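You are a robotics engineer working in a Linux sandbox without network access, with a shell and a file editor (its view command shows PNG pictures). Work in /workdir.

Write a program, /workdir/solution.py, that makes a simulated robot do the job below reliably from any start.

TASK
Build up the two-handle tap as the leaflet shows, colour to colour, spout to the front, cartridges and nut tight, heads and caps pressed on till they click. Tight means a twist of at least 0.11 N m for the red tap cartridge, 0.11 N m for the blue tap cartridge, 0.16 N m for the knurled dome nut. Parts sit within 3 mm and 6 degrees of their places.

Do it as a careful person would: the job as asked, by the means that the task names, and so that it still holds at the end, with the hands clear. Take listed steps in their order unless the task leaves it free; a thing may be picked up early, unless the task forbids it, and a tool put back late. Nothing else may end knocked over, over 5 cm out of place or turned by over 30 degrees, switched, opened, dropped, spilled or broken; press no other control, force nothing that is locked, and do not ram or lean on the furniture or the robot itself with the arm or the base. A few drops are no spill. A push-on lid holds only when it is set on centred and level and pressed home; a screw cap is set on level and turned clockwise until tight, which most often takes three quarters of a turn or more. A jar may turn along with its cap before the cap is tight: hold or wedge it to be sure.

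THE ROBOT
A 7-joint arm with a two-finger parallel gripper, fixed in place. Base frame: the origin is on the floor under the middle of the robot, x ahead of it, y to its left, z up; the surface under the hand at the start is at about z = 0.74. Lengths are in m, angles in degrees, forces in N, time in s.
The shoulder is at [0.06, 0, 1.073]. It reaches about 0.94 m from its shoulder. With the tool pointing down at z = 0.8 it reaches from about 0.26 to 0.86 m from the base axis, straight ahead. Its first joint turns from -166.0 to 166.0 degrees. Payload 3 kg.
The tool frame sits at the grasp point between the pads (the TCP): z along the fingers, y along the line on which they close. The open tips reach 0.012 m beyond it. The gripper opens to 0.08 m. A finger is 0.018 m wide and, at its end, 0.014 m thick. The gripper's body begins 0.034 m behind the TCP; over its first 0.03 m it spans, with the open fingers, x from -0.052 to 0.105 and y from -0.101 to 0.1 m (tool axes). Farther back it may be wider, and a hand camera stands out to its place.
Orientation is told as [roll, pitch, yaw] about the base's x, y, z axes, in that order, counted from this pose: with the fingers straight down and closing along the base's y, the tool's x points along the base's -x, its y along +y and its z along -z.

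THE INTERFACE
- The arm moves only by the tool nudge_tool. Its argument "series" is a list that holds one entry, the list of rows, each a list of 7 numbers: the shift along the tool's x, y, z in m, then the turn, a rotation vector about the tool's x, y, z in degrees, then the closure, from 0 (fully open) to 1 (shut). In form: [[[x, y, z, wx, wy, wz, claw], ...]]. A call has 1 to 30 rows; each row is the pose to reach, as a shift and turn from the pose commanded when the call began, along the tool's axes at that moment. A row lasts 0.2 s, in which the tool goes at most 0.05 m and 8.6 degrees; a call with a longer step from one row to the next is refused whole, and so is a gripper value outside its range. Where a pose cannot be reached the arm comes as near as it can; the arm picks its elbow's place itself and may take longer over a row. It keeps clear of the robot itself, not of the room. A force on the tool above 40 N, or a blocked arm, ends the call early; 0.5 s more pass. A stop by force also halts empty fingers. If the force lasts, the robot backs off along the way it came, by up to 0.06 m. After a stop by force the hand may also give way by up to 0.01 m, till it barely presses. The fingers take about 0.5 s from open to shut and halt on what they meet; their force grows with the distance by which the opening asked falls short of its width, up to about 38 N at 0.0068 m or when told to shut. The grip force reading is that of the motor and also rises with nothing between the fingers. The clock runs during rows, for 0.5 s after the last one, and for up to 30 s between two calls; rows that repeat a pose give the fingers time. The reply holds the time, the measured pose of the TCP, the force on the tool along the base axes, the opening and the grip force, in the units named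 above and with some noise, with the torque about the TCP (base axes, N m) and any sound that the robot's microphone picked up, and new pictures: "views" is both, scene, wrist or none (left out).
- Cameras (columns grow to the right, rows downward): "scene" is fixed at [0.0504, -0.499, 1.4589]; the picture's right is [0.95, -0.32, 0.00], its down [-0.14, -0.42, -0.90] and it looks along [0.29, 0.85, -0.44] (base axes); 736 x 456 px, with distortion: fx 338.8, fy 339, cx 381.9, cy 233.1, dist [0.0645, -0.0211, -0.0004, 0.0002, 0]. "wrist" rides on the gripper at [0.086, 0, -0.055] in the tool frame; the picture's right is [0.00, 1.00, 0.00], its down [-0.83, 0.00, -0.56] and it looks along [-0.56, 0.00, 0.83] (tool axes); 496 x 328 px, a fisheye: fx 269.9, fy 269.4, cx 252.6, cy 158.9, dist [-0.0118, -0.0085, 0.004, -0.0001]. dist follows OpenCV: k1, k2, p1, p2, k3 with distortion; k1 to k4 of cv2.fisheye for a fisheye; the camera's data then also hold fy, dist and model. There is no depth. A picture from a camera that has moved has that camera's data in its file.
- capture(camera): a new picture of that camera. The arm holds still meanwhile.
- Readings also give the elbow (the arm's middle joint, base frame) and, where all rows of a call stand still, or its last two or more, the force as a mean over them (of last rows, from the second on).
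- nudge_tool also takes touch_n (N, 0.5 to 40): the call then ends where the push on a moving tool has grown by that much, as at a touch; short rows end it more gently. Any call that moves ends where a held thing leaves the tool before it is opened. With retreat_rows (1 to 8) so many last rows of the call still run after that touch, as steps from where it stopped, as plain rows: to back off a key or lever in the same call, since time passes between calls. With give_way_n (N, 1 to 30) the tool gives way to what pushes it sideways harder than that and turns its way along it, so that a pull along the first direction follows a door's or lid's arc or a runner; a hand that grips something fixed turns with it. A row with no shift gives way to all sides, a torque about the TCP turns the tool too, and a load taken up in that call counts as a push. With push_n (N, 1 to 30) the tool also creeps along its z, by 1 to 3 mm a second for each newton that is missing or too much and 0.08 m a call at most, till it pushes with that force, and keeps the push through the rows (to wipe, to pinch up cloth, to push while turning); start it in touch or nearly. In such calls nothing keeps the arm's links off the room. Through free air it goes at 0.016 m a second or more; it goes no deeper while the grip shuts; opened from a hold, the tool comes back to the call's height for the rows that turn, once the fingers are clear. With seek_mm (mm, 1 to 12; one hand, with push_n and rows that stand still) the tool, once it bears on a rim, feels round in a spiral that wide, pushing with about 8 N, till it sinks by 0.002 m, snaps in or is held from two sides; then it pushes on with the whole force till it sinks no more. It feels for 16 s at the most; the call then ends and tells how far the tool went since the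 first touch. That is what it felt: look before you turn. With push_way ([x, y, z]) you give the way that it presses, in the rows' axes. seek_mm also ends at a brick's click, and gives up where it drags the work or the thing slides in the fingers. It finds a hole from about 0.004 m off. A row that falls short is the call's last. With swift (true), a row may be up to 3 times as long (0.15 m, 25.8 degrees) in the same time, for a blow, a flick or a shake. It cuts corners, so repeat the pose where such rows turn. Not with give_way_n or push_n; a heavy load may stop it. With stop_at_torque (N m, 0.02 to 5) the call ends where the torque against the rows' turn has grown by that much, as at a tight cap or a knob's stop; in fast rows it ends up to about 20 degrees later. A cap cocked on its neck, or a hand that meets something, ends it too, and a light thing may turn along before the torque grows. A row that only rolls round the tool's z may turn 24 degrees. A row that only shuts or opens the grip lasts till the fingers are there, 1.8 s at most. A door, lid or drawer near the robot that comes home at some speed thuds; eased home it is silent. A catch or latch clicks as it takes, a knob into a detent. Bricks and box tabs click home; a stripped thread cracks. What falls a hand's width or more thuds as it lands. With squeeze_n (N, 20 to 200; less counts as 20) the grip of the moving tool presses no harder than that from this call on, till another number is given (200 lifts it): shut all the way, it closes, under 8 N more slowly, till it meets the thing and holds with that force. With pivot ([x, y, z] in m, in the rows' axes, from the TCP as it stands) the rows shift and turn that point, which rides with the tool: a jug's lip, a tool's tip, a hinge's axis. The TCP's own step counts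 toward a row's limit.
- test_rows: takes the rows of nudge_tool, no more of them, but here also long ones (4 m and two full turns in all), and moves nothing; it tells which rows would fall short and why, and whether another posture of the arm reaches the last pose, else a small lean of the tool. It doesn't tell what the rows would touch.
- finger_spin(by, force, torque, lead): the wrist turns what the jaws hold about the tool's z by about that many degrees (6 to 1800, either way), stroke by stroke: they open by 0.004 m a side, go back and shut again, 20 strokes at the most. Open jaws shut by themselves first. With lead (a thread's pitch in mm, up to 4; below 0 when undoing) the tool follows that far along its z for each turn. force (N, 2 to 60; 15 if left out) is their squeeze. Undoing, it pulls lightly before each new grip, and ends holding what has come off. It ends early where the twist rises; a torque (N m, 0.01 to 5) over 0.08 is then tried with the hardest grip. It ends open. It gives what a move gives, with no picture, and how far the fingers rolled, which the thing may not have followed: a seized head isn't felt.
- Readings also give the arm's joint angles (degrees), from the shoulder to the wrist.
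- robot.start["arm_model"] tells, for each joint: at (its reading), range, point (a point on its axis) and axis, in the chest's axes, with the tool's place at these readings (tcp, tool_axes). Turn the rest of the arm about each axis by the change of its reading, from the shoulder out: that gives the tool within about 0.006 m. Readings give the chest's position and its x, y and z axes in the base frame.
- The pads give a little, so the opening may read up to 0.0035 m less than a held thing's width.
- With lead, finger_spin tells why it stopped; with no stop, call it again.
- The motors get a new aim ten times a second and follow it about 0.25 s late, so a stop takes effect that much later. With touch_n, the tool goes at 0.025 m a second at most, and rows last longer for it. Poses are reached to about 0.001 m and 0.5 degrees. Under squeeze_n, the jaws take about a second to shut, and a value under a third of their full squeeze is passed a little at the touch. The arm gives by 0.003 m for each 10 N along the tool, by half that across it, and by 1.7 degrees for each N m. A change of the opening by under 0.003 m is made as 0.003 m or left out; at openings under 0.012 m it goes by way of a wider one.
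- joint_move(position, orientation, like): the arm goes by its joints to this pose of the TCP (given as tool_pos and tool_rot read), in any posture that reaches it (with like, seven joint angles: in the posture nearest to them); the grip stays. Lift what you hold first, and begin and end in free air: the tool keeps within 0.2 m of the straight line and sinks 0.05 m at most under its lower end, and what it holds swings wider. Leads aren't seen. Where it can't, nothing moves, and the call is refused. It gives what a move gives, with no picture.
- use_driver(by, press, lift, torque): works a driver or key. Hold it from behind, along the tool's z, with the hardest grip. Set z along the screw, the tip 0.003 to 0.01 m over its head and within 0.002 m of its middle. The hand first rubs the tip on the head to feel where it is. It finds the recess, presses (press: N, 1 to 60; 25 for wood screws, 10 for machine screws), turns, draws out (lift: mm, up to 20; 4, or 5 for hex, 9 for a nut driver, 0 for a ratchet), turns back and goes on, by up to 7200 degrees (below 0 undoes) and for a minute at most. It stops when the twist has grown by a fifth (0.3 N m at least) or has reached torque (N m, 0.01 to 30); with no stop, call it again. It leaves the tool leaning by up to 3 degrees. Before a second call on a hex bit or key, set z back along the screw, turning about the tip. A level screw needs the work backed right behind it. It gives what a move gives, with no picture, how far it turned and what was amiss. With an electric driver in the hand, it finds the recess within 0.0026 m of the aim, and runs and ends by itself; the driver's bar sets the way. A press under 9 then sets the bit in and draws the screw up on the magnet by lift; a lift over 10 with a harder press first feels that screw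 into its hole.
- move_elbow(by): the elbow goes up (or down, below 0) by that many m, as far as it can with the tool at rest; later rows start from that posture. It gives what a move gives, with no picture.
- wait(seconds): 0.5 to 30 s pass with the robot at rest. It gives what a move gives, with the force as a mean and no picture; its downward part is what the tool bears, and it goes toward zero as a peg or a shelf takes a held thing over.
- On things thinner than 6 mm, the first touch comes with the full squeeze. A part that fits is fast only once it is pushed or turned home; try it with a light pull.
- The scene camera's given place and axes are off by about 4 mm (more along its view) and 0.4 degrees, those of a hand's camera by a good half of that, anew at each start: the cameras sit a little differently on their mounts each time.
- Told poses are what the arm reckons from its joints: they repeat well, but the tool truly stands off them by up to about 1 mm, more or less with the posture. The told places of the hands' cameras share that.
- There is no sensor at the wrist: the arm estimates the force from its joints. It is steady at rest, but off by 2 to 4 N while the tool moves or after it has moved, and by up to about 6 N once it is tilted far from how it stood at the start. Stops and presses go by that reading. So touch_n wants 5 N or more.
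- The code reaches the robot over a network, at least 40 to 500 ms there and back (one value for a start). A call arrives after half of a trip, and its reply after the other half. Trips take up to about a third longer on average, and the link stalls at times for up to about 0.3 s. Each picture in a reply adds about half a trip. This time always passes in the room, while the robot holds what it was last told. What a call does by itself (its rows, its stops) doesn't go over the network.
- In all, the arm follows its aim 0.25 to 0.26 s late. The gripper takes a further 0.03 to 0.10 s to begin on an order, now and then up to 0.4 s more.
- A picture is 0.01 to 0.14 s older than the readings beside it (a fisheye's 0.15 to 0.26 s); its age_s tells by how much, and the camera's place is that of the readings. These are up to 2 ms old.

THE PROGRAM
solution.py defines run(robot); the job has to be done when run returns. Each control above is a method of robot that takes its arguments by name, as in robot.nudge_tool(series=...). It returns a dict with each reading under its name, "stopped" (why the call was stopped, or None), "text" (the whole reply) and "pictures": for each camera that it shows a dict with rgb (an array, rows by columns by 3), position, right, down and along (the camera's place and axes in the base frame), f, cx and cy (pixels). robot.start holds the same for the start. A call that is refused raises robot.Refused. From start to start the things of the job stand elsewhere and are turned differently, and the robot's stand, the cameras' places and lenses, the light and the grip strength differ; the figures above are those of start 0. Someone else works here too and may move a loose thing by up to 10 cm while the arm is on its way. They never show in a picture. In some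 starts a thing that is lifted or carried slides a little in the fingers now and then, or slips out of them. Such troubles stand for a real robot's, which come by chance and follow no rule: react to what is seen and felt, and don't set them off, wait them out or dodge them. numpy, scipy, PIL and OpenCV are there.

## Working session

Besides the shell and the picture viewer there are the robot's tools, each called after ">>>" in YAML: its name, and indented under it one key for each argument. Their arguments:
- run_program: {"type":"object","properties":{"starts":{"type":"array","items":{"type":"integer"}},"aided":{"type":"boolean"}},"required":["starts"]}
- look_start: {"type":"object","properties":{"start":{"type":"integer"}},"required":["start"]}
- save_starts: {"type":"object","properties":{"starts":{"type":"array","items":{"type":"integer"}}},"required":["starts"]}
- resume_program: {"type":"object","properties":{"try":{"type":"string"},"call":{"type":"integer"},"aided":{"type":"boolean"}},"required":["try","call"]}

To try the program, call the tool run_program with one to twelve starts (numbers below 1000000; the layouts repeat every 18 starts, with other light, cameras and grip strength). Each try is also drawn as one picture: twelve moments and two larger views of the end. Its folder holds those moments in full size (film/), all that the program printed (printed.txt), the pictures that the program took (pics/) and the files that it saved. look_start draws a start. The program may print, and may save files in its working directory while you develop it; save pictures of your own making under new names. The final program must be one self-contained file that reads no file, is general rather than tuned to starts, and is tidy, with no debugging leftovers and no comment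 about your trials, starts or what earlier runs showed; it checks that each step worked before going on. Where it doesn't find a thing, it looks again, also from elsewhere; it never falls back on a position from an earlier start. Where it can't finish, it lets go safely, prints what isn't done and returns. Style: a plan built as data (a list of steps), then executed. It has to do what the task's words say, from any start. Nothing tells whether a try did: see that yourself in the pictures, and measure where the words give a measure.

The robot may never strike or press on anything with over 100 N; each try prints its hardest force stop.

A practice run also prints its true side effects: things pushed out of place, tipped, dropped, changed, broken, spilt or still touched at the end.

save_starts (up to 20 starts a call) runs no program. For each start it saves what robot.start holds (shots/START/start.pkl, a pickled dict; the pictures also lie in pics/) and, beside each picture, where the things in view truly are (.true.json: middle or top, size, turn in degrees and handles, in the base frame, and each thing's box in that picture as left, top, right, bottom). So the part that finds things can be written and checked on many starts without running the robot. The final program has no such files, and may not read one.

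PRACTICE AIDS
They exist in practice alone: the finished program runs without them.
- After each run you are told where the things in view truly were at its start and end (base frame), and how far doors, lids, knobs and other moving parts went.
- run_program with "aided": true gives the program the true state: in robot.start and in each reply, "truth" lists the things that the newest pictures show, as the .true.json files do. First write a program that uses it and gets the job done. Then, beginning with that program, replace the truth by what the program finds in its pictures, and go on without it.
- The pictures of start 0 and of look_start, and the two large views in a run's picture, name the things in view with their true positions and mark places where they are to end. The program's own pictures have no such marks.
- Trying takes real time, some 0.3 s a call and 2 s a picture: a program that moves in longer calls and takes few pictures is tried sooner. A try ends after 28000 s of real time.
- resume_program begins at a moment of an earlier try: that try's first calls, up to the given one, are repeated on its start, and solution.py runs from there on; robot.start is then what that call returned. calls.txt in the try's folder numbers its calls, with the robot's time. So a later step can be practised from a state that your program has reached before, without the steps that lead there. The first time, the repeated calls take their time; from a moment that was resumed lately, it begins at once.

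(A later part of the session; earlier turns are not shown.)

>>> run_program:
  starts: [100,101,102,103,104,105,106,107,108,109]
  aided: true

```text
start 100: the program ran to its end; ended at 2547 s after 2074 calls; force stops 0; side effects: none; picture: runs/051_start100/film.png
truly, at the start (base frame, m): base ring middle [0.123, 0.55, 0.744], turned 33.0 degrees; valve shroud middle [0.038, 0.791, 0.756], turned -91.0 degrees; base ring middle [0.094, 0.448, 0.744], turned 73.0 degrees; valve shroud middle [0.027, 0.569, 0.756], turned 152.0 degrees; glide ring middle [0.181, 0.462, 0.742], turned -15.0 degrees; glide ring middle [0.52, 0.511, 0.742], turned -90.0 degrees; swivel spout middle [0.636, 0.662, 0.794], turned 10.0 degrees; red tap cartridge middle [0.18, 0.631, 0.75], turned -90.0 degrees; red tap head middle [0.316, 0.421, 0.754], turned 11.0 degrees; red index cap middle [0.186, 0.548, 0.747], turned 174.0 degrees; blue tap cartridge middle [0.043, 0.646, 0.77], turned -5.0 degrees; blue tap head middle [0.244, 0.445, 0.754], turned -1.0 degrees; blue index cap middle [0.301, 0.527, 0.747], turned 13.0 degrees; knurled dome nut middle [0.41, 0.518, 0.752], turned 61.0 degrees
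truly, at the end (base frame, m): base ring middle [0.44, 0.625, 0.788], turned -48.0 degrees; valve shroud middle [0.44, 0.625, 0.808], turned -75.0 degrees; base ring middle [0.26, 0.626, 0.788], turned 94.0 degrees; valve shroud middle [0.26, 0.625, 0.808], turned 29.0 degrees; glide ring middle [0.35, 0.625, 0.832], turned -61.0 degrees; swivel spout middle [0.349, 0.545, 0.828], turned -1.0 degrees; red tap head middle [0.26, 0.625, 0.84], turned -39.0 degrees; red index cap middle [0.26, 0.625, 0.855], turned 165.0 degrees; blue tap head middle [0.44, 0.625, 0.84], turned -111.0 degrees; blue index cap middle [0.44, 0.625, 0.855], turned -76.0 degrees; knurled dome nut middle [0.35, 0.625, 0.846], turned 31.0 degrees; tap leaflet middle [0.35, 0.789, 0.873], turned 0.0 degrees; valve block middle [0.073, 0.644, 0.748], turned -5.0 degrees; green teat cover middle [-0.05, 0.42, 0.762], turned 0.0 degrees; vent tube middle [-0.057, 0.592, 0.784], turned 0.0 degrees; yellow teat cover middle [-0.05, 0.5, 0.762], turned 0.0 degrees
PERCH dry base ring -90 44 pics 17..21 fits 0.35 foot [-90.   -0.6  50.4] tilt 6 bears None true (array([-227.,  -75.,    5.]), 0.0, 0)
Setback: the red cartridge can't be brought to a good place.
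DROP shroud call 1329 [-90.   0.  67.]
  SLID valve shroud call 1330 [ 1.22 -0.07 13.76] 0 w 0.0458
Setback: dropped.
  SLID valve shroud call 1332 [-0.85  0.39 -9.95] 0 w 0.0352
PERCH dry shroud 90 52 pics 153..157 fits 0.34 foot [86.9 -0.5 51.7] tilt 7 bears None true (array([-90.,   0.,  69.]), 52.0, 0)
DROP shroud call 1462 [89. -1. 68.]
  SLID valve shroud call 1463 [ 0.72 -0.67  9.32] 8 w 0.0461
Setback: dropped.
  SLID valve shroud call 1465 [ -3.54   0.08 -14.19] 4 w 0.0365
  SLID valve shroud call 1466 [-1.41 -1.47 -1.58] 9 w 0.0192
PERCH real shroud 90 52 pics 171..175 fits 0.36 foot [90.6 -0.2 60.1] tilt 2 bears False true (array([89.,  1., 74.]), 52.0, 9)
  SLID valve shroud call 1549 [0.32 0.24 8.27] -1 w 0.0381
  SLID valve shroud call 1553 [2.51 0.79 9.07] -1 w 0.0378
Setback: the shroud does not go onto its place.
  SLID valve shroud call 1555 [  2.38   0.89 -15.93] -1 w 0.0378
PERCH dry spout 0 49 pics 206..210 fits 0.18 foot [-0.6  0.1 48.9] tilt 3 bears None true (array([286.,  39.,  55.]), 14.0, 0)
  SLID knurled dome nut call 1878 [-1.87  0.03 -3.38] 0 w 0.0355
PERCH dry red cap -90 107.6 pics 229..233 fits 0.24 foot [-91.3   3.4 109.7] tilt 10 bears None true (array([-164.,  -77.,    8.]), 0.0, 0)
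The tap is built up.

start 101: the program ran to its end; ended at 1923 s after 1377 calls; force stops 0; side effects: none; picture: runs/051_start101/film.png
truly, at the start (base frame, m): base ring middle [0.044, 0.66, 0.744], turned -20.0 degrees; valve shroud middle [0.196, 0.608, 0.756], turned 120.0 degrees; base ring middle [0.027, 0.529, 0.744], turned 5.0 degrees; valve shroud middle [0.062, 0.833, 0.756], turned 1.0 degrees; glide ring middle [0.106, 0.531, 0.742], turned -176.0 degrees; glide ring middle [0.394, 0.597, 0.742], turned -33.0 degrees; swivel spout middle [0.606, 0.56, 0.775], turned 48.0 degrees; red tap cartridge middle [0.14, 0.74, 0.77], turned 0.0 degrees; red tap head middle [0.337, 0.526, 0.754], turned 66.0 degrees; red index cap middle [0.257, 0.58, 0.747], turned 105.0 degrees; blue tap cartridge middle [0.08, 0.74, 0.77], turned 0.0 degrees; blue tap head middle [0.249, 0.524, 0.754], turned -12.0 degrees; blue index cap middle [0.323, 0.638, 0.747], turned -25.0 degrees; knurled dome nut middle [0.475, 0.57, 0.752], turned -17.0 degrees
truly, at the end (base frame, m): base ring middle [0.26, 0.726, 0.788], turned -91.0 degrees; valve shroud middle [0.26, 0.725, 0.808], turned 130.0 degrees; base ring middle [0.44, 0.725, 0.788], turned -105.0 degrees; valve shroud middle [0.44, 0.726, 0.808], turned -29.0 degrees; glide ring middle [0.35, 0.725, 0.832], turned 119.0 degrees; glide ring middle [0.35, 0.725, 0.787], turned -14.0 degrees; swivel spout middle [0.35, 0.645, 0.828], turned 0.0 degrees; red tap cartridge middle [0.26, 0.725, 0.813], turned 19.0 degrees; red tap head middle [0.254, 0.795, 0.763], turned -112.0 degrees; red index cap middle [0.257, 0.58, 0.747], turned 105.0 degrees; blue tap cartridge middle [0.44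, 0.725, 0.813], turned -97.0 degrees; blue tap head middle [0.411, 0.505, 0.754], turned -23.0 degrees; blue index cap middle [0.29, 0.506, 0.747], turned -25.0 degrees; knurled dome nut middle [0.35, 0.725, 0.846], turned 79.0 degrees; green teat cover middle [-0.05, 0.52, 0.762], turned 0.0 degrees; valve block middle [0.11, 0.74, 0.748], turned 0.0 degrees
9] tilt 4 bears None true (array([  44., -128.,    3.]), 0.0, 0)
Setback: the glide ring slipped out or met something on its way.
  SLID glide ring call 348 [ -4.71  13.46 -13.62] 0 w 0.0
  SLID swivel spout call 535 [-0.35 -2.15 -0.09] 1 w 0.0348
DROP glide ring call 582 [  1.   1. 105.]
  SLID glide ring call 583 [ 1.38  2.31 14.43] 2 w 0.041
Setback: dropped.
  SLID glide ring call 585 [  1.27   0.87 -10.67] 2 w 0.0114
PERCH real glide ring 0 89 pics 95..99 fits 0.56 foot [-0.2 -0.3 88.6] tilt 4 bears True true (array([-1.,  0., 93.]), 89.0, 2)
DROP red head call 752 [-91.   0. 106.]
  SLID red tap head call 753 [-70.03  -5.64  95.57] 124 w 0.0495
Setback: dropped.
  SLID red tap head call 755 [-69.97  -5.57  70.57] 124 w 0.0
PERCH real red head -90 86 pics 115..119 fits 0.22 foot [-91.8  -3.4  96.9] tilt 5 bears None true (array([-96.,  70.,  24.]), -7.0, 124)
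  inspect red head n4 0.38 tilt 103 at [-93.  70.  23.] true 124 off 2 WRONG
  inspect red head n3 0.38 tilt 106 at [-94.  70.  24.] true 124 off 1 WRONG
Setback: the red head can't be gripped where it lies.
  inspect red head n3 0.39 tilt 103 at [-96.  70.  24.] true 124 off 1 WRONG
  inspect red head n3 0.40 tilt 106 at [-96.  70.  23.] true 124 off 1 WRONG
Setback: the red head can't be gripped where it lies.
  inspect red head n3 0.39 tilt 180 at [-94.  70.  14.] true 124 off 10 WRONG
  inspect red head n3 0.41 tilt 101 at [-96.  70.  24.] true 124 off 1 WRONG
Setback: the red head can't be gripped where it lies.
  inspect red head n3 0.41 tilt 24 at [-93.  71.  20.] true 124 off 5 WRONG
  inspect red head n3 0.39 tilt 95 at [-94.  71.  22.] true 124 off 3 WRONG
Setback: the red head can't be gripped where it lies.
  inspect red head n3 0.38 tilt 180 at [-95.  71.  14.] true 124 off 10 WRONG
  inspect red head n4 0.31 tilt 180 at [-402. -127.   14.] true 124 off 364 WRONG
  inspect red head n4 0.33 tilt 180 at [-477. -127.   14.] true 124 off 429 WRONG
  inspect red head n3 0.38 tilt 94 at [-95.  71.  24.] true 124 off 1 WRONG
  inspect red head n3 0.38 tilt 101 at [-96.  71.  23.] true 124 off 2 WRONG
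Setback: the red head can't be gripped where it lies.
  inspect red head n3 0.38 tilt 180 at [-94.  71.  14.] true 124 off 10 WRONG
  inspect red head n3 0.41 tilt 101 at [-96.  71.  24.] true 124 off 1 WRONG
Setback: the red head can't be gripped where it lies.
Giving up, as a step keeps going wrong. Not done:
  click on: red head
  click on: blue head
  click on: red cap
  click on: blue cap

start 102: the program ran to its end; ended at 1919 s after 1265 calls; force stops 1, the hardest at 40 N; side effects: none; picture: runs/051_start102/film.png
truly, at the start (base frame, m): base ring middle [0.219, 0.299, 0.744], turned 134.0 degrees; valve shroud middle [0.446, 0.531, 0.756], turned -173.0 degrees; base ring middle [0.362, 0.457, 0.744], turned -6.0 degrees; valve shroud middle [0.288, 0.256, 0.756], turned 179.0 degrees; glide ring middle [0.526, 0.051, 0.742], turned 136.0 degrees; glide ring middle [0.566, 0.001, 0.742], turned 44.0 degrees; swivel spout middle [0.725, -0.02, 0.768], turned 43.0 degrees; red tap cartridge middle [0.445, 0.388, 0.75], turned -126.0 degrees; red tap head middle [0.42, 0.11, 0.754], turned -153.0 degrees; red index cap middle [0.451, 0.246, 0.747], turned -70.0 degrees; blue tap cartridge middle [0.387, 0.346, 0.77], turned -74.0 degrees; blue tap head middle [0.351, 0.151, 0.754], turned 5.0 degrees; blue index cap middle [0.498, 0.195, 0.747], turned -49.0 degrees; knurled dome nut middle [0.55, 0.134, 0.752], turned 6.0 degrees
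truly, at the end (base frame, m): base ring middle [0.52, 0.294, 0.788], turned 114.0 degrees; valve shroud middle [0.648, 0.167, 0.808], turned 100.0 degrees; base ring middle [0.647, 0.166, 0.788], turned -125.0 degrees; valve shroud middle [0.519, 0.294, 0.808], turned 177.0 degrees; glide ring middle [0.583, 0.229, 0.832], turned -15.0 degrees; swivel spout middle [0.527, 0.173, 0.828], turned -45.0 degrees; red tap head middle [0.52, 0.293, 0.84], turned -117.0 degrees; red index cap middle [0.52, 0.293, 0.855], turned -25.0 degrees; blue tap head middle [0.647, 0.166, 0.84], turned -29.0 degrees; blue index cap middle [0.647, 0.166, 0.855], turned -24.0 degrees; knurled dome nut middle [0.583, 0.23, 0.846], turned 32.0 degrees; tap leaflet middle [0.71, 0.338, 0.873], turned -45.0 degrees; valve block middle [0.396, 0.318, 0.748], turned -74.0 degrees; spout rest middle [0.732, -0.022, 0.763], turned -26.0 degrees
Setback: the fingers met something over the base ring.
  SLID red tap cartridge call 323 [ 0.39 -0.04  0.98] 3 w 0.013
  SLID valve shroud call 432 [ 5.2  -0.67 13.3 ] 44 w 0.036
Setback: the shroud slipped out or met something on its way.
  SLID valve shroud call 433 [  4.77  -0.1  -11.19] 44 w 0.036
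  SLID valve shroud call 438 [48.04 13.94 11.29] 2 w 0.0208
Setback: the shroud slipped out or met something on its way.
  SLID valve shroud call 439 [ 54.47  11.42 -12.33] 0 w 0.0045
  SLID valve shroud call 440 [54.77 10.56 67.56] 0 w 0.0
  SLID valve shroud call 443 [66.97 10.22 11.62] 0 w 0.0
  SLID valve shroud call 444 [ 67.12  11.95 -60.57] 0 w 0.0
DROP shroud call 525 [90.  0. 75.]
  SLID valve shroud call 526 [-1.55  0.52 23.12] 0 w 0.0452
Setback: dropped.
  SLID valve shroud call 528 [-1.65  0.1  -1.48] 0 w 0.007
PERCH real shroud 90 52 pics 87..91 fits 0.43 foot [90.   0.3 52.9] tilt 1 bears True true (array([90.,  1., 68.]), 52.0, 0)
PERCH dry spout 0 49 pics 105..109 fits 0.19 foot [ 0.5 -0.6 49.8] tilt 2 bears None true (array([277., -77.,  28.]), -34.0, 18)
  SLID swivel spout call 764 [-0.66 -1.15 -1.59] 3 w 0.035
  SLID swivel spout call 767 [-0.89 -1.19  0.4 ] 2 w 0.0348
PERCH dry glide ring 0 89 pics 115..119 fits 0.47 foot [ 0.3 -0.2 85.2] tilt 4 bears True true (array([ 0., -1., 47.]), 44.0, 0)
Setback: the glide ring slipped out or met something on its way.
  SLID glide ring call 810 [-38.42  16.67  36.03] 0 w 0.0018
  SLID knurled dome nut call 1070 [-2.22 -0.54 -0.08] 2 w 0.0345
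  SLID red tap head call 1157 [ 0.4  -0.19 -0.07] 3 w 0.0432
PERCH dry blue head 90 86 pics 157..161 fits 0.20 foot [90.1 -1.  87.5] tilt 4 bears None true (array([ 120., -103.,   14.]), 0.0, 0)
The tap is built up.

start 103: the program ran to its end; ended at 631 s after 550 calls; force stops 0; side effects: none; picture: runs/051_start103/film.png
truly, at the start (base frame, m): base ring middle [0.056, 0.489, 0.744], turned 86.0 degrees; valve shroud middle [0.126, 0.397, 0.756], turned -134.0 degrees; base ring middle [0.146, 0.499, 0.744], turned -15.0 degrees; valve shroud middle [0.095, 0.722, 0.756], turned -68.0 degrees; glide ring middle [0.493, 0.358, 0.742], turned 100.0 degrees; glide ring middle [0.416, 0.439, 0.742], turned 136.0 degrees; swivel spout middle [0.576, 0.478, 0.77], turned 25.0 degrees; red tap cartridge middle [0.175, 0.58, 0.75], turned 81.0 degrees; red tap head middle [0.338, 0.401, 0.754], turned -179.0 degrees; red index cap middle [0.266, 0.49, 0.747], turned 22.0 degrees; blue tap cartridge middle [0.08, 0.59, 0.77], turned 0.0 degrees; blue tap head middle [0.231, 0.405, 0.754], turned 36.0 degrees; blue index cap middle [0.356, 0.479, 0.747], turned 9.0 degrees; knurled dome nut middle [0.496, 0.48, 0.752], turned -5.0 degrees; vent tube middle [-0.057, 0.542, 0.784], turned 0.0 degrees; valve block middle [0.11, 0.59, 0.748], turned 0.0 degrees
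truly, at the end (base frame, m): base ring middle [0.056, 0.489, 0.744], turned 86.0 degrees; valve shroud middle [0.126, 0.397, 0.756], turned -134.0 degrees; base ring middle [0.26, 0.576, 0.788], turned 16.0 degrees; valve shroud middle [0.095, 0.722, 0.756], turned -68.0 degrees; glide ring middle [0.493, 0.358, 0.742], turned 100.0 degrees; glide ring middle [0.416, 0.439, 0.742], turned 136.0 degrees; swivel spout middle [0.576, 0.478, 0.77], turned 25.0 degrees; red tap cartridge middle [0.175, 0.58, 0.75], turned 81.0 degrees; red tap head middle [0.338, 0.401, 0.754], turned -179.0 degrees; red index cap middle [0.266, 0.49, 0.747], turned 22.0 degrees; blue tap cartridge middle [0.08, 0.59, 0.77], turned 0.0 degrees; blue tap head middle [0.231, 0.405, 0.754], turned 36.0 degrees; blue index cap middle [0.356, 0.479, 0.747], turned 9.0 degrees; knurled dome nut middle [0.496, 0.48, 0.752], turned -5.0 degrees; tap leaflet middle [0.35, 0.739, 0.873], turned 0.0 degrees; valve block middle [0.11, 0.59, 0.748], turned 0.0 degrees
DROP base ring call 84 [-90.   1.  70.]
  SLID base ring call 85 [ 1.12  0.13 25.85] 0 w 0.0539
Setback: dropped.
  SLID base ring call 87 [0.75 0.22 0.75] 0 w 0.0
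PERCH real base ring -90 44 pics 30..34 fits 0.51 foot [-90.1  -0.1  50.7] tilt 1 bears False true (array([-89.,  -0.,  48.]), 44.0, 0)
Setback: the fingers missed the base ring.
PERCH real base ring -90 44 pics 47..51 fits 0.51 foot [-89.7  -0.1  50.5] tilt 2 bears False true (array([-89.,  -0.,  48.]), 44.0, 0)
Setback: the fingers missed the base ring.
PERCH real base ring -90 44 pics 64..68 fits 0.50 foot [-89.8  -0.2  50.6] tilt 1 bears False true (array([-89.,  -1.,  48.]), 44.0, 0)
Setback: the fingers missed the base ring.
PERCH real base ring -90 44 pics 81..85 fits 0.50 foot [-90.    0.2  50.6] tilt 1 bears False true (array([-89.,  -0.,  48.]), 44.0, 0)
Setback: the fingers missed the base ring.
PERCH real base ring -90 44 pics 98..102 fits 0.51 foot [-89.9   0.   50.6] tilt 1 bears False true (array([-89.,  -0.,  48.]), 44.0, 0)
Setback: the fingers missed the base ring.
PERCH real base ring -90 44 pics 115..119 fits 0.50 foot [-90.    0.2  50.5] tilt 1 bears False true (array([-89.,  -0.,  48.]), 44.0, 0)
Setback: the fingers missed the base ring.
Giving up, as a step keeps going wrong. Not done:
  lay: base ring
  lay: base ring
  screw on: blue cartridge
  screw on: red cartridge
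  lay: shroud
  lay: shroud
  lay: glide ring
  clear front: spout
  lay: spout
  square spout: spout
  lay: glide ring
  screw on: dome nut
  square spout: spout
  click on: red head
  click on: blue head
  click on: red cap
  click on: blue cap

start 104: the program ran to its end; ended at 1058 s after 742 calls; force stops 0; side effects: none; picture: runs/051_start104/film.png
truly, at the start (base frame, m): base ring middle [0.435, 0.408, 0.744], turned -45.0 degrees; valve shroud middle [0.415, 0.322, 0.756], turned -60.0 degrees; base ring middle [0.53, 0.602, 0.744], turned 28.0 degrees; valve shroud middle [0.278, 0.385, 0.756], turned -172.0 degrees; glide ring middle [0.903, 0.111, 0.742], turned 131.0 degrees; glide ring middle [0.678, 0.116, 0.742], turned -61.0 degrees; swivel spout middle [0.694, 0.096, 0.755], turned -126.0 degrees; red tap cartridge middle [0.535, 0.438, 0.75], turned -134.0 degrees; red tap head middle [0.522, 0.159, 0.754], turned 19.0 degrees; red index cap middle [0.516, 0.288, 0.747], turned -57.0 degrees; blue tap cartridge middle [0.445, 0.532, 0.77], turned -36.0 degrees; blue tap head middle [0.461, 0.243, 0.754], turned -35.0 degrees; blue index cap middle [0.59, 0.244, 0.747], turned 33.0 degrees; knurled dome nut middle [0.628, 0.146, 0.752], turned -86.0 degrees
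truly, at the end (base frame, m): base ring middle [0.591, 0.365, 0.788], turned -34.0 degrees; valve shroud middle [0.415, 0.322, 0.756], turned -60.0 degrees; base ring middle [0.717, 0.236, 0.788], turned 87.0 degrees; valve shroud middle [0.278, 0.385, 0.756], turned -172.0 degrees; glide ring middle [0.903, 0.111, 0.742], turned 131.0 degrees; glide ring middle [0.678, 0.116, 0.742], turned -61.0 degrees; swivel spout middle [0.694, 0.096, 0.755], turned -126.0 degrees; red tap cartridge middle [0.535, 0.438, 0.75], turned -134.0 degrees; red tap head middle [0.522, 0.159, 0.754], turned 19.0 degrees; red index cap middle [0.516, 0.288, 0.747], turned -57.0 degrees; blue tap cartridge middle [0.445, 0.532, 0.77], turned -36.0 degrees; blue tap head middle [0.461, 0.243, 0.754], turned -35.0 degrees; blue index cap middle [0.59, 0.244, 0.747], turned 33.0 degrees; knurled dome nut middle [0.628, 0.146, 0.752], turned -86.0 degrees; tap leaflet middle [0.77, 0.417, 0.873], turned -45.0 degrees; spout rest middle [0.76, 0.073, 0.763], turned -43.0 degrees
6 48.3] tilt 9 bears False true (array([91.,  1., 48.]), 44.0, 0)
Setback: the base ring slipped out or met something on its way.
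  SLID base ring call 187 [  0.8    1.15 -10.41] -11 w 0.0176
  SLID base ring call 188 [ 1.65  1.28 39.19] -11 w 0.0
  SLID base ring call 191 [  77.24 -143.47  -28.95] -11 w 0.0
  SLID base ring call 192 [ 102.19 -189.03  -31.37] -11 w 0.0
  SLID base ring call 193 [ 100.57 -189.36  -72.91] -11 w 0.0
  inspect base ring n4 0.35 tilt 0 at [-400. -126.    4.] true 0 off 338 WRONG
  inspect base ring n4 0.35 tilt 0 at [-400. -127.    4.] true 0 off 339 WRONG
  inspect base ring n4 0.34 tilt 0 at [-400. -125.    4.] true 0 off 338 WRONG
  inspect base ring n3 0.31 tilt 0 at [-400. -126.    4.] true 0 off 338 WRONG
  inspect base ring n3 0.30 tilt 0 at [-400. -125.    4.] true 0 off 338 WRONG
  inspect base ring n2 0.39 tilt 0 at [-438.  -20.    4.] true 0 off 352 WRONG
  inspect base ring n2 0.33 tilt 0 at [-448.  -21.    4.] true 0 off 362 WRONG
Setback: the base ring can't be gripped where it lies.
  inspect base ring n3 0.34 tilt 0 at [-401. -127.    4.] true 0 off 339 WRONG
  inspect base ring n2 0.38 tilt 0 at [-439.  -48.    4.] true 0 off 355 WRONG
  inspect base ring n2 0.36 tilt 0 at [-400. -127.    4.] true 0 off 339 WRONG
Setback: the base ring can't be gripped where it lies.
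  inspect base ring n3 0.34 tilt 0 at [-400. -127.    4.] true 0 off 339 WRONG
  inspect base ring n2 0.39 tilt 0 at [-439.  -49.    4.] true 0 off 355 WRONG
  inspect base ring n3 0.30 tilt 89 at [-519.  -12.   27.] true 0 off 430 WRONG
Setback: the base ring can't be gripped where it lies.
  inspect base ring n2 0.39 tilt 0 at [-439.  -23.    4.] true 0 off 353 WRONG
  inspect base ring n2 0.34 tilt 92 at [-430.  -55.   29.] true 0 off 345 WRONG
Setback: the base ring can't be gripped where it lies.
  inspect base ring n3 0.34 tilt 0 at [-319.   37.    4.] true 0 off 237 WRONG
  inspect base ring n2 0.39 tilt 0 at [-439.  -49.    4.] true 0 off 355 WRONG
  inspect base ring n2 0.31 tilt 0 at [-448.   -7.    4.] true 0 off 361 WRONG
Setback: the base ring can't be gripped where it lies.
Giving up, as a step keeps going wrong. Not done:
  lay: base ring
  screw on: blue cartridge
  screw on: red cartridge
  lay: shroud
  lay: shroud
  lay: glide ring
  clear front: spout
  lay: spout
  square spout: spout
  lay: glide ring
  screw on: dome nut
  square spout: spout
  click on: red head
  click on: blue head
  click on: red cap
  click on: blue cap

start 105: the program ran to its end; ended at 3180 s after 2086 calls; force stops 0; side effects: none; picture: runs/051_start105/film.png
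truly, at the start (base frame, m): base ring middle [0.63, 0.582, 0.744], turned 49.0 degrees; valve shroud middle [0.364, 0.394, 0.756], turned 162.0 degrees; base ring middle [0.484, 0.352, 0.744], turned -57.0 degrees; valve shroud middle [0.56, 0.613, 0.756], turned 10.0 degrees; glide ring middle [0.405, 0.305, 0.742], turned 179.0 degrees; glide ring middle [0.749, 0.119, 0.742], turned 52.0 degrees; swivel spout middle [0.818, 0.013, 0.771], turned -165.0 degrees; red tap cartridge middle [0.594, 0.419, 0.75], turned 175.0 degrees; red tap head middle [0.688, 0.174, 0.754], turned 96.0 degrees; red index cap middle [0.532, 0.259, 0.747], turned -43.0 degrees; blue tap cartridge middle [0.542, 0.503, 0.77], turned -45.0 degrees; blue tap head middle [0.571, 0.141, 0.754], turned -80.0 degrees; blue index cap middle [0.582, 0.267, 0.747], turned -32.0 degrees; knurled dome nut middle [0.643, 0.112, 0.752], turned 6.0 degrees
truly, at the end (base frame, m): base ring middle [0.661, 0.365, 0.788], turned 65.0 degrees; valve shroud middle [0.661, 0.365, 0.808], turned 58.0 degrees; base ring middle [0.789, 0.237, 0.788], turned -32.0 degrees; valve shroud middle [0.789, 0.237, 0.808], turned -62.0 degrees; glide ring middle [0.725, 0.301, 0.787], turned 158.0 degrees; glide ring middle [0.725, 0.3, 0.832], turned -45.0 degrees; swivel spout middle [0.668, 0.244, 0.828], turned -45.0 degrees; red tap head middle [0.661, 0.364, 0.84], turned 62.0 degrees; red index cap middle [0.661, 0.364, 0.855], turned -40.0 degrees; blue tap head middle [0.788, 0.237, 0.84], turned -142.0 degrees; blue index cap middle [0.789, 0.237, 0.855], turned -116.0 degrees; knurled dome nut middle [0.725, 0.301, 0.846], turned -49.0 degrees; valve block middle [0.563, 0.482, 0.748], turned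 -45.0 degrees; green teat cover middle [0.297, 0.438, 0.762], turned -45.0 degrees
ing on its way.
  SLID blue tap cartridge call 374 [-15.15  -8.36 -17.23] -2 w 0.0208
Setback: the blue cartridge slipped out or met something on its way.
  SLID blue tap cartridge call 495 [-31.07  -0.13   1.63] 26 w 0.0
PERCH dry red cartridge -90 46 pics 125..129 fits 0.42 foot [-89.6   2.7  49.9] tilt 6 bears False true (array([-176.,   -9.,   10.]), -7.0, 102)
DROP red cartridge call 769 [-90.   1.  66.]
  SLID red tap cartridge call 770 [11.77 -0.83  7.97] 0 w 0.027
Setback: dropped.
  SLID red tap cartridge call 772 [-8.72 -0.14 -6.67] 0 w 0.013
  SLID red tap cartridge call 773 [-6.77  0.28 -6.18] 2 w 0.013
PERCH real red cartridge -90 46 pics 158..162 fits 0.50 foot [-89.3   0.9  54.5] tilt 1 bears False true (array([-90.,  -0.,  78.]), 51.0, 0)
Setback: the red cartridge slipped out.
  SLID red tap cartridge call 858 [ 0.83  0.31 -2.76] 0 w 0.0073
PERCH dry shroud 90 52 pics 188..192 fits 0.38 foot [92.4 -3.4 55.9] tilt 5 bears False true (array([-91.,   0.,  68.]), 52.0, 0)
  SLID valve shroud call 1065 [ 73.32 164.39  60.01] 0 w 0.0127
Setback: the shroud slipped out or met something on its way.
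  SLID valve shroud call 1066 [ 73.38 164.24  35.18] 0 w 0.0
  SLID valve shroud call 1191 [ 1.94  0.23 -2.61] -4 w 0.0392
  SLID valve shroud call 1193 [  6.47  -0.73 -33.77] -82 w 0.0389
DROP shroud call 1231 [90.  0. 70.]
  SLID valve shroud call 1232 [ 0.58  0.37 17.52] 0 w 0.0459
Setback: dropped.
  SLID valve shroud call 1234 [ 1.   -0.31 -4.58] 0 w 0.013
  SLID valve shroud call 1235 [-0.03 -0.32 27.42] 0 w 0.0
PERCH real shroud 90 52 pics 234..238 fits 0.47 foot [90.2  0.5 53.6] tilt 0 bears True true (array([90.,  0., 68.]), 52.0, 0)
  SLID swivel spout call 1405 [-17.31   9.11  13.39] 7 w 0.0346
Setback: the hand met something on its way down.
  SLID swivel spout call 1408 [-12.85   9.   -13.07] 7 w 0.0346
  SLID swivel spout call 1413 [-13.03  10.2  -19.5 ] 0 w 0.0346
  SLID swivel spout call 1494 [ 1.02  2.   -1.55] 0 w 0.0351
Setback: the dome nut does not get tight.
PERCH dry red cap -90 107.6 pics 304..308 fits 0.26 foot [-89.6   2.6 117.4] tilt 12 bears None true (array([-108., -176.,    7.]), 0.0, 0)
DROP red cap call 1981 [-90.  -1. 122.]
  SLID red index cap call 1982 [-0.69  0.16 11.87] 0 w 0.0267
Setback: dropped.
  SLID red index cap call 1984 [ -0.87   0.16 -13.13] 0 w 0.0
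PERCH real red cap -90 107.6 pics 321..325 fits 0.70 foot [-90.    0.  108.5] tilt 1 bears True true (array([-90.,  -0., 117.]), 109.0, 0)
The tap is built up.

start 106: the program ran to its end; ended at 1899 s after 1066 calls; force stops 1, the hardest at 40 N; side effects: none; picture: runs/051_start106/film.png
truly, at the start (base frame, m): base ring middle [0.333, -0.067, 0.744], turned -106.0 degrees; valve shroud middle [0.382, -0.283, 0.756], turned 92.0 degrees; base ring middle [0.667, 0.046, 0.744], turned -94.0 degrees; valve shroud middle [0.381, 0.05, 0.756], turned -94.0 degrees; glide ring middle [0.446, -0.615, 0.742], turned -98.0 degrees; glide ring middle [0.302, -0.378, 0.742], turned 52.0 degrees; swivel spout middle [0.48, -0.5, 0.767], turned -180.0 degrees; red tap cartridge middle [0.496, -0.055, 0.77], turned -114.0 degrees; red tap head middle [0.304, -0.254, 0.754], turned -99.0 degrees; red index cap middle [0.379, -0.171, 0.747], turned -174.0 degrees; blue tap cartridge middle [0.52, 0.0, 0.77], turned -114.0 degrees; blue tap head middle [0.305, -0.183, 0.754], turned -121.0 degrees; blue index cap middle [0.444, -0.171, 0.747], turned -79.0 degrees; knurled dome nut middle [0.376, -0.385, 0.752], turned 141.0 degrees; tap leaflet middle [0.698, -0.254, 0.873], turned -91.0 degrees; valve block middle [0.508, -0.027, 0.748], turned -114.0 degrees
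truly, at the end (base frame, m): base ring middle [0.525, -0.339, 0.788], turned -146.0 degrees; valve shroud middle [0.525, -0.16, 0.808], turned 141.0 degrees; base ring middle [0.525, -0.16, 0.788], turned -13.0 degrees; valve shroud middle [0.526, -0.34, 0.808], turned 157.0 degrees; glide ring middle [0.525, -0.25, 0.832], turned -90.0 degrees; glide ring middle [0.525, -0.25, 0.787], turned 80.0 degrees; swivel spout middle [0.445, -0.25, 0.828], turned -90.0 degrees; red tap head middle [0.525, -0.16, 0.84], turned -126.0 degrees; red index cap middle [0.525, -0.16, 0.855], turned -160.0 degrees; blue tap head middle [0.525, -0.34, 0.84], turned 14.0 degrees; blue index cap middle [0.525, -0.34, 0.855], turned -79.0 degrees; knurled dome nut middle [0.525, -0.25, 0.846], turned -177.0 degrees; tap leaflet middle [0.698, -0.254, 0.873], turned -91.0 degrees; valve block middle [0.508, -0.027, 0.748], turned -114.0 degrees; spout rest middle [0.467, -0.482, 0.763], turned -97.0 degrees
PERCH dry base ring 90 44 pics 19..23 fits 0.39 foot [90.7 -0.3 43. ] tilt 10 bears False true (array([-89.,  -0.,  49.]), 44.0, 0)
Setback: the blue cartridge slipped out or met something on its way.
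  SLID blue tap cartridge call 140 [-6.22 -0.07  1.5 ] 0 w 0.0069
  SLID blue tap head call 434 [ 3.05 -0.25 12.07] 0 w 0.0432
  SLID swivel spout call 486 [ 0.73  1.74 -2.25] 0 w 0.0353
  SLID glide ring call 514 [-1.12 -0.11 -1.95] 3 w 0.0343
PERCH dry dome nut 0 94.5 pics 69..73 fits 0.30 foot [-0.9 -0.8 90.9] tilt 6 bears None true (array([ 136., -149.,   13.]), 0.0, 0)
  SLID knurled dome nut call 552 [ 1.93 -0.53 -4.63] -1 w 0.0353
  SLID red tap head call 641 [ 6.31 -0.32  9.81] 6 w 0.0422
Setback: the red head slid off its place.
  SLID red tap head call 642 [  8.4   -0.45 -15.1 ] 6 w 0.0422
  SLID red tap head call 648 [  9.63   0.21 -15.05] 2 w 0.0419
PERCH dry blue head 90 86 pics 92..96 fits 0.20 foot [91.4  0.1 86.8] tilt 2 bears None true (array([ 316., -201.,   15.]), 0.0, 0)
DROP blue head call 767 [ 90.  -1. 110.]
  SLID blue tap head call 768 [ 0.39 -0.21 12.15] 6 w 0.0485
Setback: dropped.
  SLID blue tap head call 770 [  0.43  -0.62 -12.85] 5 w 0.0422
  SLID blue tap head call 849 [ 2.82 -0.88 19.05] 0 w 0.0393
Setback: the blue head slipped out or met something on its way.
  SLID blue tap head call 850 [ 2.36 -3.96 -4.15] 0 w 0.0
DROP red cap call 959 [-89.   1. 125.]
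  SLID red index cap call 960 [ 1.26 -0.64 14.1 ] 0 w 0.0271
Setback: dropped.
  SLID red index cap call 962 [  1.19  -0.48 -10.9 ] 0 w 0.0
PERCH real red cap -90 107.6 pics 142..146 fits 0.70 foot [-90.    0.1 108.7] tilt 1 bears True true (array([-89.,  -0., 118.]), 109.0, 0)
The tap is built up.

start 107: the program ran to its end; ended at 2768 s after 1920 calls; force stops 0; side effects: none; picture: runs/051_start107/film.png
truly, at the start (base frame, m): base ring middle [0.124, 0.488, 0.744], turned -61.0 degrees; valve shroud middle [0.025, 0.512, 0.756], turned 74.0 degrees; base ring middle [0.05, 0.797, 0.744], turned -115.0 degrees; valve shroud middle [0.146, 0.567, 0.756], turned 127.0 degrees; glide ring middle [0.458, 0.569, 0.742], turned 84.0 degrees; glide ring middle [0.469, 0.491, 0.742], turned 145.0 degrees; swivel spout middle [0.598, 0.611, 0.775], turned -65.0 degrees; red tap cartridge middle [0.186, 0.678, 0.75], turned 85.0 degrees; red tap head middle [0.327, 0.481, 0.754], turned 13.0 degrees; red index cap middle [0.236, 0.525, 0.747], turned -19.0 degrees; blue tap cartridge middle [0.08, 0.69, 0.77], turned 0.0 degrees; blue tap head middle [0.229, 0.462, 0.754], turned 62.0 degrees; blue index cap middle [0.276, 0.585, 0.747], turned -3.0 degrees; knurled dome nut middle [0.362, 0.57, 0.752], turned 54.0 degrees
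truly, at the end (base frame, m): base ring middle [0.259, 0.676, 0.788], turned -60.0 degrees; valve shroud middle [0.44, 0.674, 0.808], turned -12.0 degrees; base ring middle [0.44, 0.676, 0.788], turned -89.0 degrees; valve shroud middle [0.26, 0.676, 0.808], turned 77.0 degrees; glide ring middle [0.35, 0.675, 0.832], turned -8.0 degrees; swivel spout middle [0.35, 0.594, 0.828], turned 0.0 degrees; red tap head middle [0.26, 0.675, 0.84], turned -9.0 degrees; red index cap middle [0.236, 0.525, 0.747], turned -19.0 degrees; blue tap cartridge middle [0.44, 0.675, 0.813], turned -90.0 degrees; blue tap head middle [0.483, 0.734, 0.774], turned -56.0 degrees; blue index cap middle [0.41, 0.456, 0.747], turned -33.0 degrees; knurled dome nut middle [0.35, 0.675, 0.846], turned 64.0 degrees; valve block middle [0.112, 0.691, 0.748], turned 0.0 degrees; green teat cover middle [-0.05, 0.47, 0.762], turned 0.0 degrees; yellow teat cover middle [-0.05, 0.55, 0.762], turned 0.0 degrees
 0.36 foot [-89.9  -0.   50.8] tilt 5 bears False true (array([-227., -187.,    4.]), 0.0, 0)
DROP base ring call 98 [-91.   2.  66.]
  SLID base ring call 99 [ 0.37  0.03 22.21] 0 w 0.0549
Setback: dropped.
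  SLID base ring call 101 [ 0.5   0.07 -2.79] 0 w 0.0
PERCH real base ring -90 44 pics 34..38 fits 0.50 foot [-89.3   0.5  49.4] tilt 1 bears False true (array([-91.,   1.,  48.]), 44.0, 0)
  SLID base ring call 183 [1.36 0.94 2.3 ] 0 w 0.0487
PERCH dry red cartridge -90 46 pics 54..58 fits 0.41 foot [-90.    1.7  49. ] tilt 2 bears True true (array([-165.,    3.,   10.]), -7.0, 102)
  SLID red tap cartridge call 425 [0.17 0.23 1.46] 0 w 0.0185
  SLID glide ring call 541 [-0.35  0.6  -0.19] 4 w 0.0342
Setback: the blue head is not on the tap.
PERCH real blue head 90 86 pics 120..124 fits 0.21 foot [91.3 -2.8 91.7] tilt 2 bears None true (array([133.,  57.,  36.]), 11.0, 106)
  inspect blue head n4 0.33 tilt 0 at [134.  57.  32.] true 106 off 4 WRONG
  inspect blue head n3 0.34 tilt 98 at [132.  76.  20.] true 108 off 22 WRONG
  inspect blue head n3 0.41 tilt 30 at [134.  62.  29.] true 108 off 6 WRONG
  inspect blue head n3 0.36 tilt 96 at [137.  70.  23.] true 108 off 17 WRONG
Setback: the blue head can't be gripped where it lies.
  inspect blue head n3 0.32 tilt 28 at [138.  64.  22.] true 108 off 15 WRONG
  inspect blue head n1 0.46 tilt 0 at [194. 263.  14.] true 108 off 214 WRONG
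  inspect blue head n1 0.41 tilt 101 at [191. 134.  25.] true 108 off 96 WRONG
  inspect blue head n3 0.35 tilt 97 at [137.  67.  25.] true 108 off 13 WRONG
  inspect blue head n1 0.32 tilt 0 at [174. 176.  14.] true 108 off 126 WRONG
Setback: no blue head is in sight.
  inspect blue head n3 0.32 tilt 33 at [136.  67.  23.] true 108 off 15 WRONG
Setback: no blue head is in sight.
  inspect blue head n3 0.33 tilt 26 at [138.  64.  21.] true 109 off 15 WRONG
  inspect blue head n4 0.32 tilt 0 at [-397. -124.   14.] true 109 off 561 WRONG
  inspect blue head n4 0.32 tilt 180 at [-477. -127.   14.] true 109 off 637 WRONG
  inspect blue head n4 0.32 tilt 103 at [-399. -123.   28.] true 109 off 562 WRONG
Setback: no blue head is in sight.
  inspect blue head n3 0.33 tilt 26 at [138.  64.  21.] true 109 off 14 WRONG
  inspect blue head n2 0.34 tilt 180 at [-475. -122.   14.] true 109 off 635 WRONG
Setback: no blue head is in sight.
Setback: the search takes too long.
Giving up, as a step keeps going wrong. Not done:
  click on: blue head
  click on: red cap
  click on: blue cap

start 108: the program ran to its end; ended at 1694 s after 783 calls; force stops 0; side effects: none; picture: runs/051_start108/film.png
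truly, at the start (base frame, m): base ring middle [0.293, 0.201, 0.744], turned -57.0 degrees; valve shroud middle [0.327, 0.34, 0.756], turned -67.0 degrees; base ring middle [0.243, 0.266, 0.744], turned 96.0 degrees; valve shroud middle [0.418, 0.266, 0.756], turned -172.0 degrees; glide ring middle [0.578, -0.02, 0.742], turned -141.0 degrees; glide ring middle [0.563, 0.048, 0.742], turned -69.0 degrees; swivel spout middle [0.861, -0.102, 0.755], turned 70.0 degrees; red tap cartridge middle [0.481, 0.354, 0.77], turned -45.0 degrees; red tap head middle [0.502, 0.0, 0.754], turned -24.0 degrees; red index cap middle [0.489, 0.189, 0.747], turned -21.0 degrees; blue tap cartridge middle [0.438, 0.396, 0.77], turned -45.0 degrees; blue tap head middle [0.407, 0.152, 0.754], turned -53.0 degrees; blue index cap middle [0.502, 0.122, 0.747], turned -17.0 degrees; knurled dome nut middle [0.707, 0.014, 0.752], turned -36.0 degrees
truly, at the end (base frame, m): base ring middle [0.556, 0.258, 0.788], turned -56.0 degrees; valve shroud middle [0.682, 0.13, 0.808], turned 174.0 degrees; base ring middle [0.682, 0.131, 0.788], turned 6.0 degrees; valve shroud middle [0.555, 0.258, 0.808], turned -151.0 degrees; glide ring middle [0.619, 0.194, 0.832], turned 140.0 degrees; swivel spout middle [0.561, 0.138, 0.828], turned -46.0 degrees; red tap head middle [0.555, 0.258, 0.84], turned 12.0 degrees; red index cap middle [0.555, 0.258, 0.855], turned 29.0 degrees; blue tap head middle [0.682, 0.131, 0.84], turned -126.0 degrees; blue index cap middle [0.683, 0.131, 0.855], turned -37.0 degrees; knurled dome nut middle [0.619, 0.194, 0.846], turned 43.0 degrees; tap leaflet middle [0.72, 0.327, 0.873], turned -46.0 degrees; valve block middle [0.459, 0.375, 0.748], turned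 -45.0 degrees; spout rest middle [0.767, -0.035, 0.763], turned -42.0 degrees
PERCH dry base ring 90 44 pics 20..24 fits 0.37 foot [91.   0.  42.9] tilt 9 bears False true (array([-90.,   1.,  49.]), 44.0, 0)
  SLID blue tap cartridge call 143 [ 0.87  2.22 -2.02] 1 w 0.0187
  SLID valve shroud call 301 [ 0.3   2.03 -1.17] 3 w 0.0403
  SLID valve shroud call 302 [-0.5   1.42 -4.38] 0 w 0.0403
  SLID swivel spout call 458 [-8.06  2.9  -1.76] 11 w 0.0346
  SLID swivel spout call 459 [-6.2   4.98 -7.72] 4 w 0.0346
PERCH dry red head -90 86 pics 70..74 fits 0.19 foot [-90.3  -1.3  86.9] tilt 4 bears None true (array([-201., -100.,   15.]), 0.0, 0)
PERCH dry blue head 90 86 pics 76..80 fits 0.17 foot [89.3 -2.  89.5] tilt 4 bears None true (array([119., -99.,  15.]), 0.0, 0)
PERCH dry blue cap 90 107.6 pics 84..88 fits 0.24 foot [ 90.9   3.4 112.7] tilt 13 bears None true (array([ 200., -218.,    8.]), 0.0, 0)
The tap is built up.

start 109: the program ran to its end; ended at 1678 s after 1062 calls; force stops 0; side effects: none; picture: runs/051_start109/film.png
truly, at the start (base frame, m): base ring middle [0.228, 0.499, 0.744], turned 1.0 degrees; valve shroud middle [0.222, 0.399, 0.756], turned 61.0 degrees; base ring middle [0.05, 0.739, 0.744], turned -108.0 degrees; valve shroud middle [0.09, 0.546, 0.756], turned 175.0 degrees; glide ring middle [0.584, 0.437, 0.742], turned -93.0 degrees; glide ring middle [0.375, 0.543, 0.742], turned -93.0 degrees; swivel spout middle [0.685, 0.555, 0.794], turned -18.0 degrees; red tap cartridge middle [0.191, 0.617, 0.77], turned -4.0 degrees; red tap head middle [0.457, 0.419, 0.754], turned -39.0 degrees; red index cap middle [0.294, 0.546, 0.747], turned -22.0 degrees; blue tap cartridge middle [0.132, 0.621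, 0.77], turned -4.0 degrees; blue tap head middle [0.312, 0.437, 0.754], turned -8.0 degrees; blue index cap middle [0.491, 0.542, 0.747], turned -2.0 degrees; knurled dome nut middle [0.594, 0.512, 0.752], turned 97.0 degrees
truly, at the end (base frame, m): base ring middle [0.31, 0.625, 0.788], turned 43.0 degrees; valve shroud middle [0.31, 0.626, 0.808], turned 151.0 degrees; base ring middle [0.49, 0.625, 0.788], turned -148.0 degrees; valve shroud middle [0.49, 0.625, 0.808], turned 76.0 degrees; glide ring middle [0.4, 0.626, 0.832], turned -172.0 degrees; swivel spout middle [0.399, 0.545, 0.828], turned 0.0 degrees; red tap head middle [0.31, 0.625, 0.84], turned 81.0 degrees; red index cap middle [0.31, 0.625, 0.856], turned 129.0 degrees; blue tap head middle [0.49, 0.625, 0.84], turned -58.0 degrees; blue index cap middle [0.49, 0.625, 0.855], turned -22.0 degrees; knurled dome nut middle [0.4, 0.625, 0.846], turned 158.0 degrees; valve block middle [0.162, 0.619, 0.748], turned -4.0 degrees; green teat cover middle [0.0, 0.42, 0.762], turned 0.0 degrees; tap leaflet middle [0.4, 0.785, 0.873], turned -1.0 degrees; yellow teat cover middle [0.0, 0.5, 0.762], turned 0.0 degrees; vent tube middle [-0.007, 0.592, 0.784], turned 0.0 degrees
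DROP base ring call 81 [-91.  -0.  68.]
  SLID base ring call 82 [ 1.25 -1.11 23.19] 0 w 0.0552
Setback: dropped.
  SLID base ring call 84 [ 1.06 -0.99 -1.81] 0 w 0.0
PERCH real base ring -90 44 pics 30..34 fits 0.45 foot [-89.4  -0.5  50.1] tilt 1 bears False true (array([-90.,  -1.,  49.]), 44.0, 0)
Setback: the base ring slipped out or met something on its way.
  SLID base ring call 161 [-0.01 -0.28 -8.82] -1 w 0.0
PERCH real base ring -90 44 pics 47..51 fits 0.45 foot [-89.5  -0.9  50.4] tilt 1 bears False true (array([-90.,  -1.,  49.]), 44.0, 0)
  SLID base ring call 243 [-0.1   0.73  2.5 ] -1 w 0.0476
PERCH dry blue cartridge 90 46 pics 61..65 fits 0.39 foot [91.2  2.3 50.5] tilt 5 bears False true (array([-268.,   -5.,   31.]), 3.0, 0)
PERCH dry red cartridge -90 46 pics 67..71 fits 0.39 foot [-89.2   1.2  49.8] tilt 2 bears True true (array([-209.,   -9.,   31.]), 3.0, 0)
PERCH dry shroud -90 52 pics 73..77 fits 0.33 foot [-88.2   3.9  54.4] tilt 7 bears None true (array([-309.,  -81.,   17.]), 0.0, 0)
PERCH dry glide ring 0 89 pics 107..111 fits 0.45 foot [ 0.3 -0.8 85.7] tilt 4 bears True true (array([ 0., -0., 48.]), 44.0, 0)
PERCH dry dome nut 0 94.5 pics 114..118 fits 0.28 foot [ -0.8  -6.  100.5] tilt 15 bears None true (array([ 195., -112.,   13.]), 0.0, 0)
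  SLID knurled dome nut call 768 [-1.04  0.02 -1.01] 5 w 0.0348
  SLID knurled dome nut call 769 [ 0.03 -0.3  -0.71] 0 w 0.0346
PERCH dry red head -90 86 pics 120..124 fits 0.20 foot [-89.6  -1.6  86. ] tilt 1 bears None true (array([-180., -220.,   15.]), 0.0, 0)
PERCH dry red cap -90 107.6 pics 128..132 fits 0.24 foot [-90.8   2.6 111.1] tilt 10 bears None true (array([-100., -120.,    8.]), 0.0, 0)
DROP red cap call 941 [-89.  -1. 124.]
  SLID red index cap call 942 [-1.39 -1.73 13.53] 0 w 0.0266
Setback: dropped.
  SLID red index cap call 944 [ -1.34  -1.6  -11.47] 0 w 0.0
PERCH real red cap -90 107.6 pics 145..149 fits 0.64 foot [-89.8   0.2 108.3] tilt 2 bears True true (array([-90.,   0., 118.]), 109.0, 0)
PERCH dry blue cap 90 107.6 pics 149..153 fits 0.18 foot [ 91.3   1.6 114.3] tilt 5 bears None true (array([ 200., -219.,    8.]), 0.0, 0)
The tap is built up.
```

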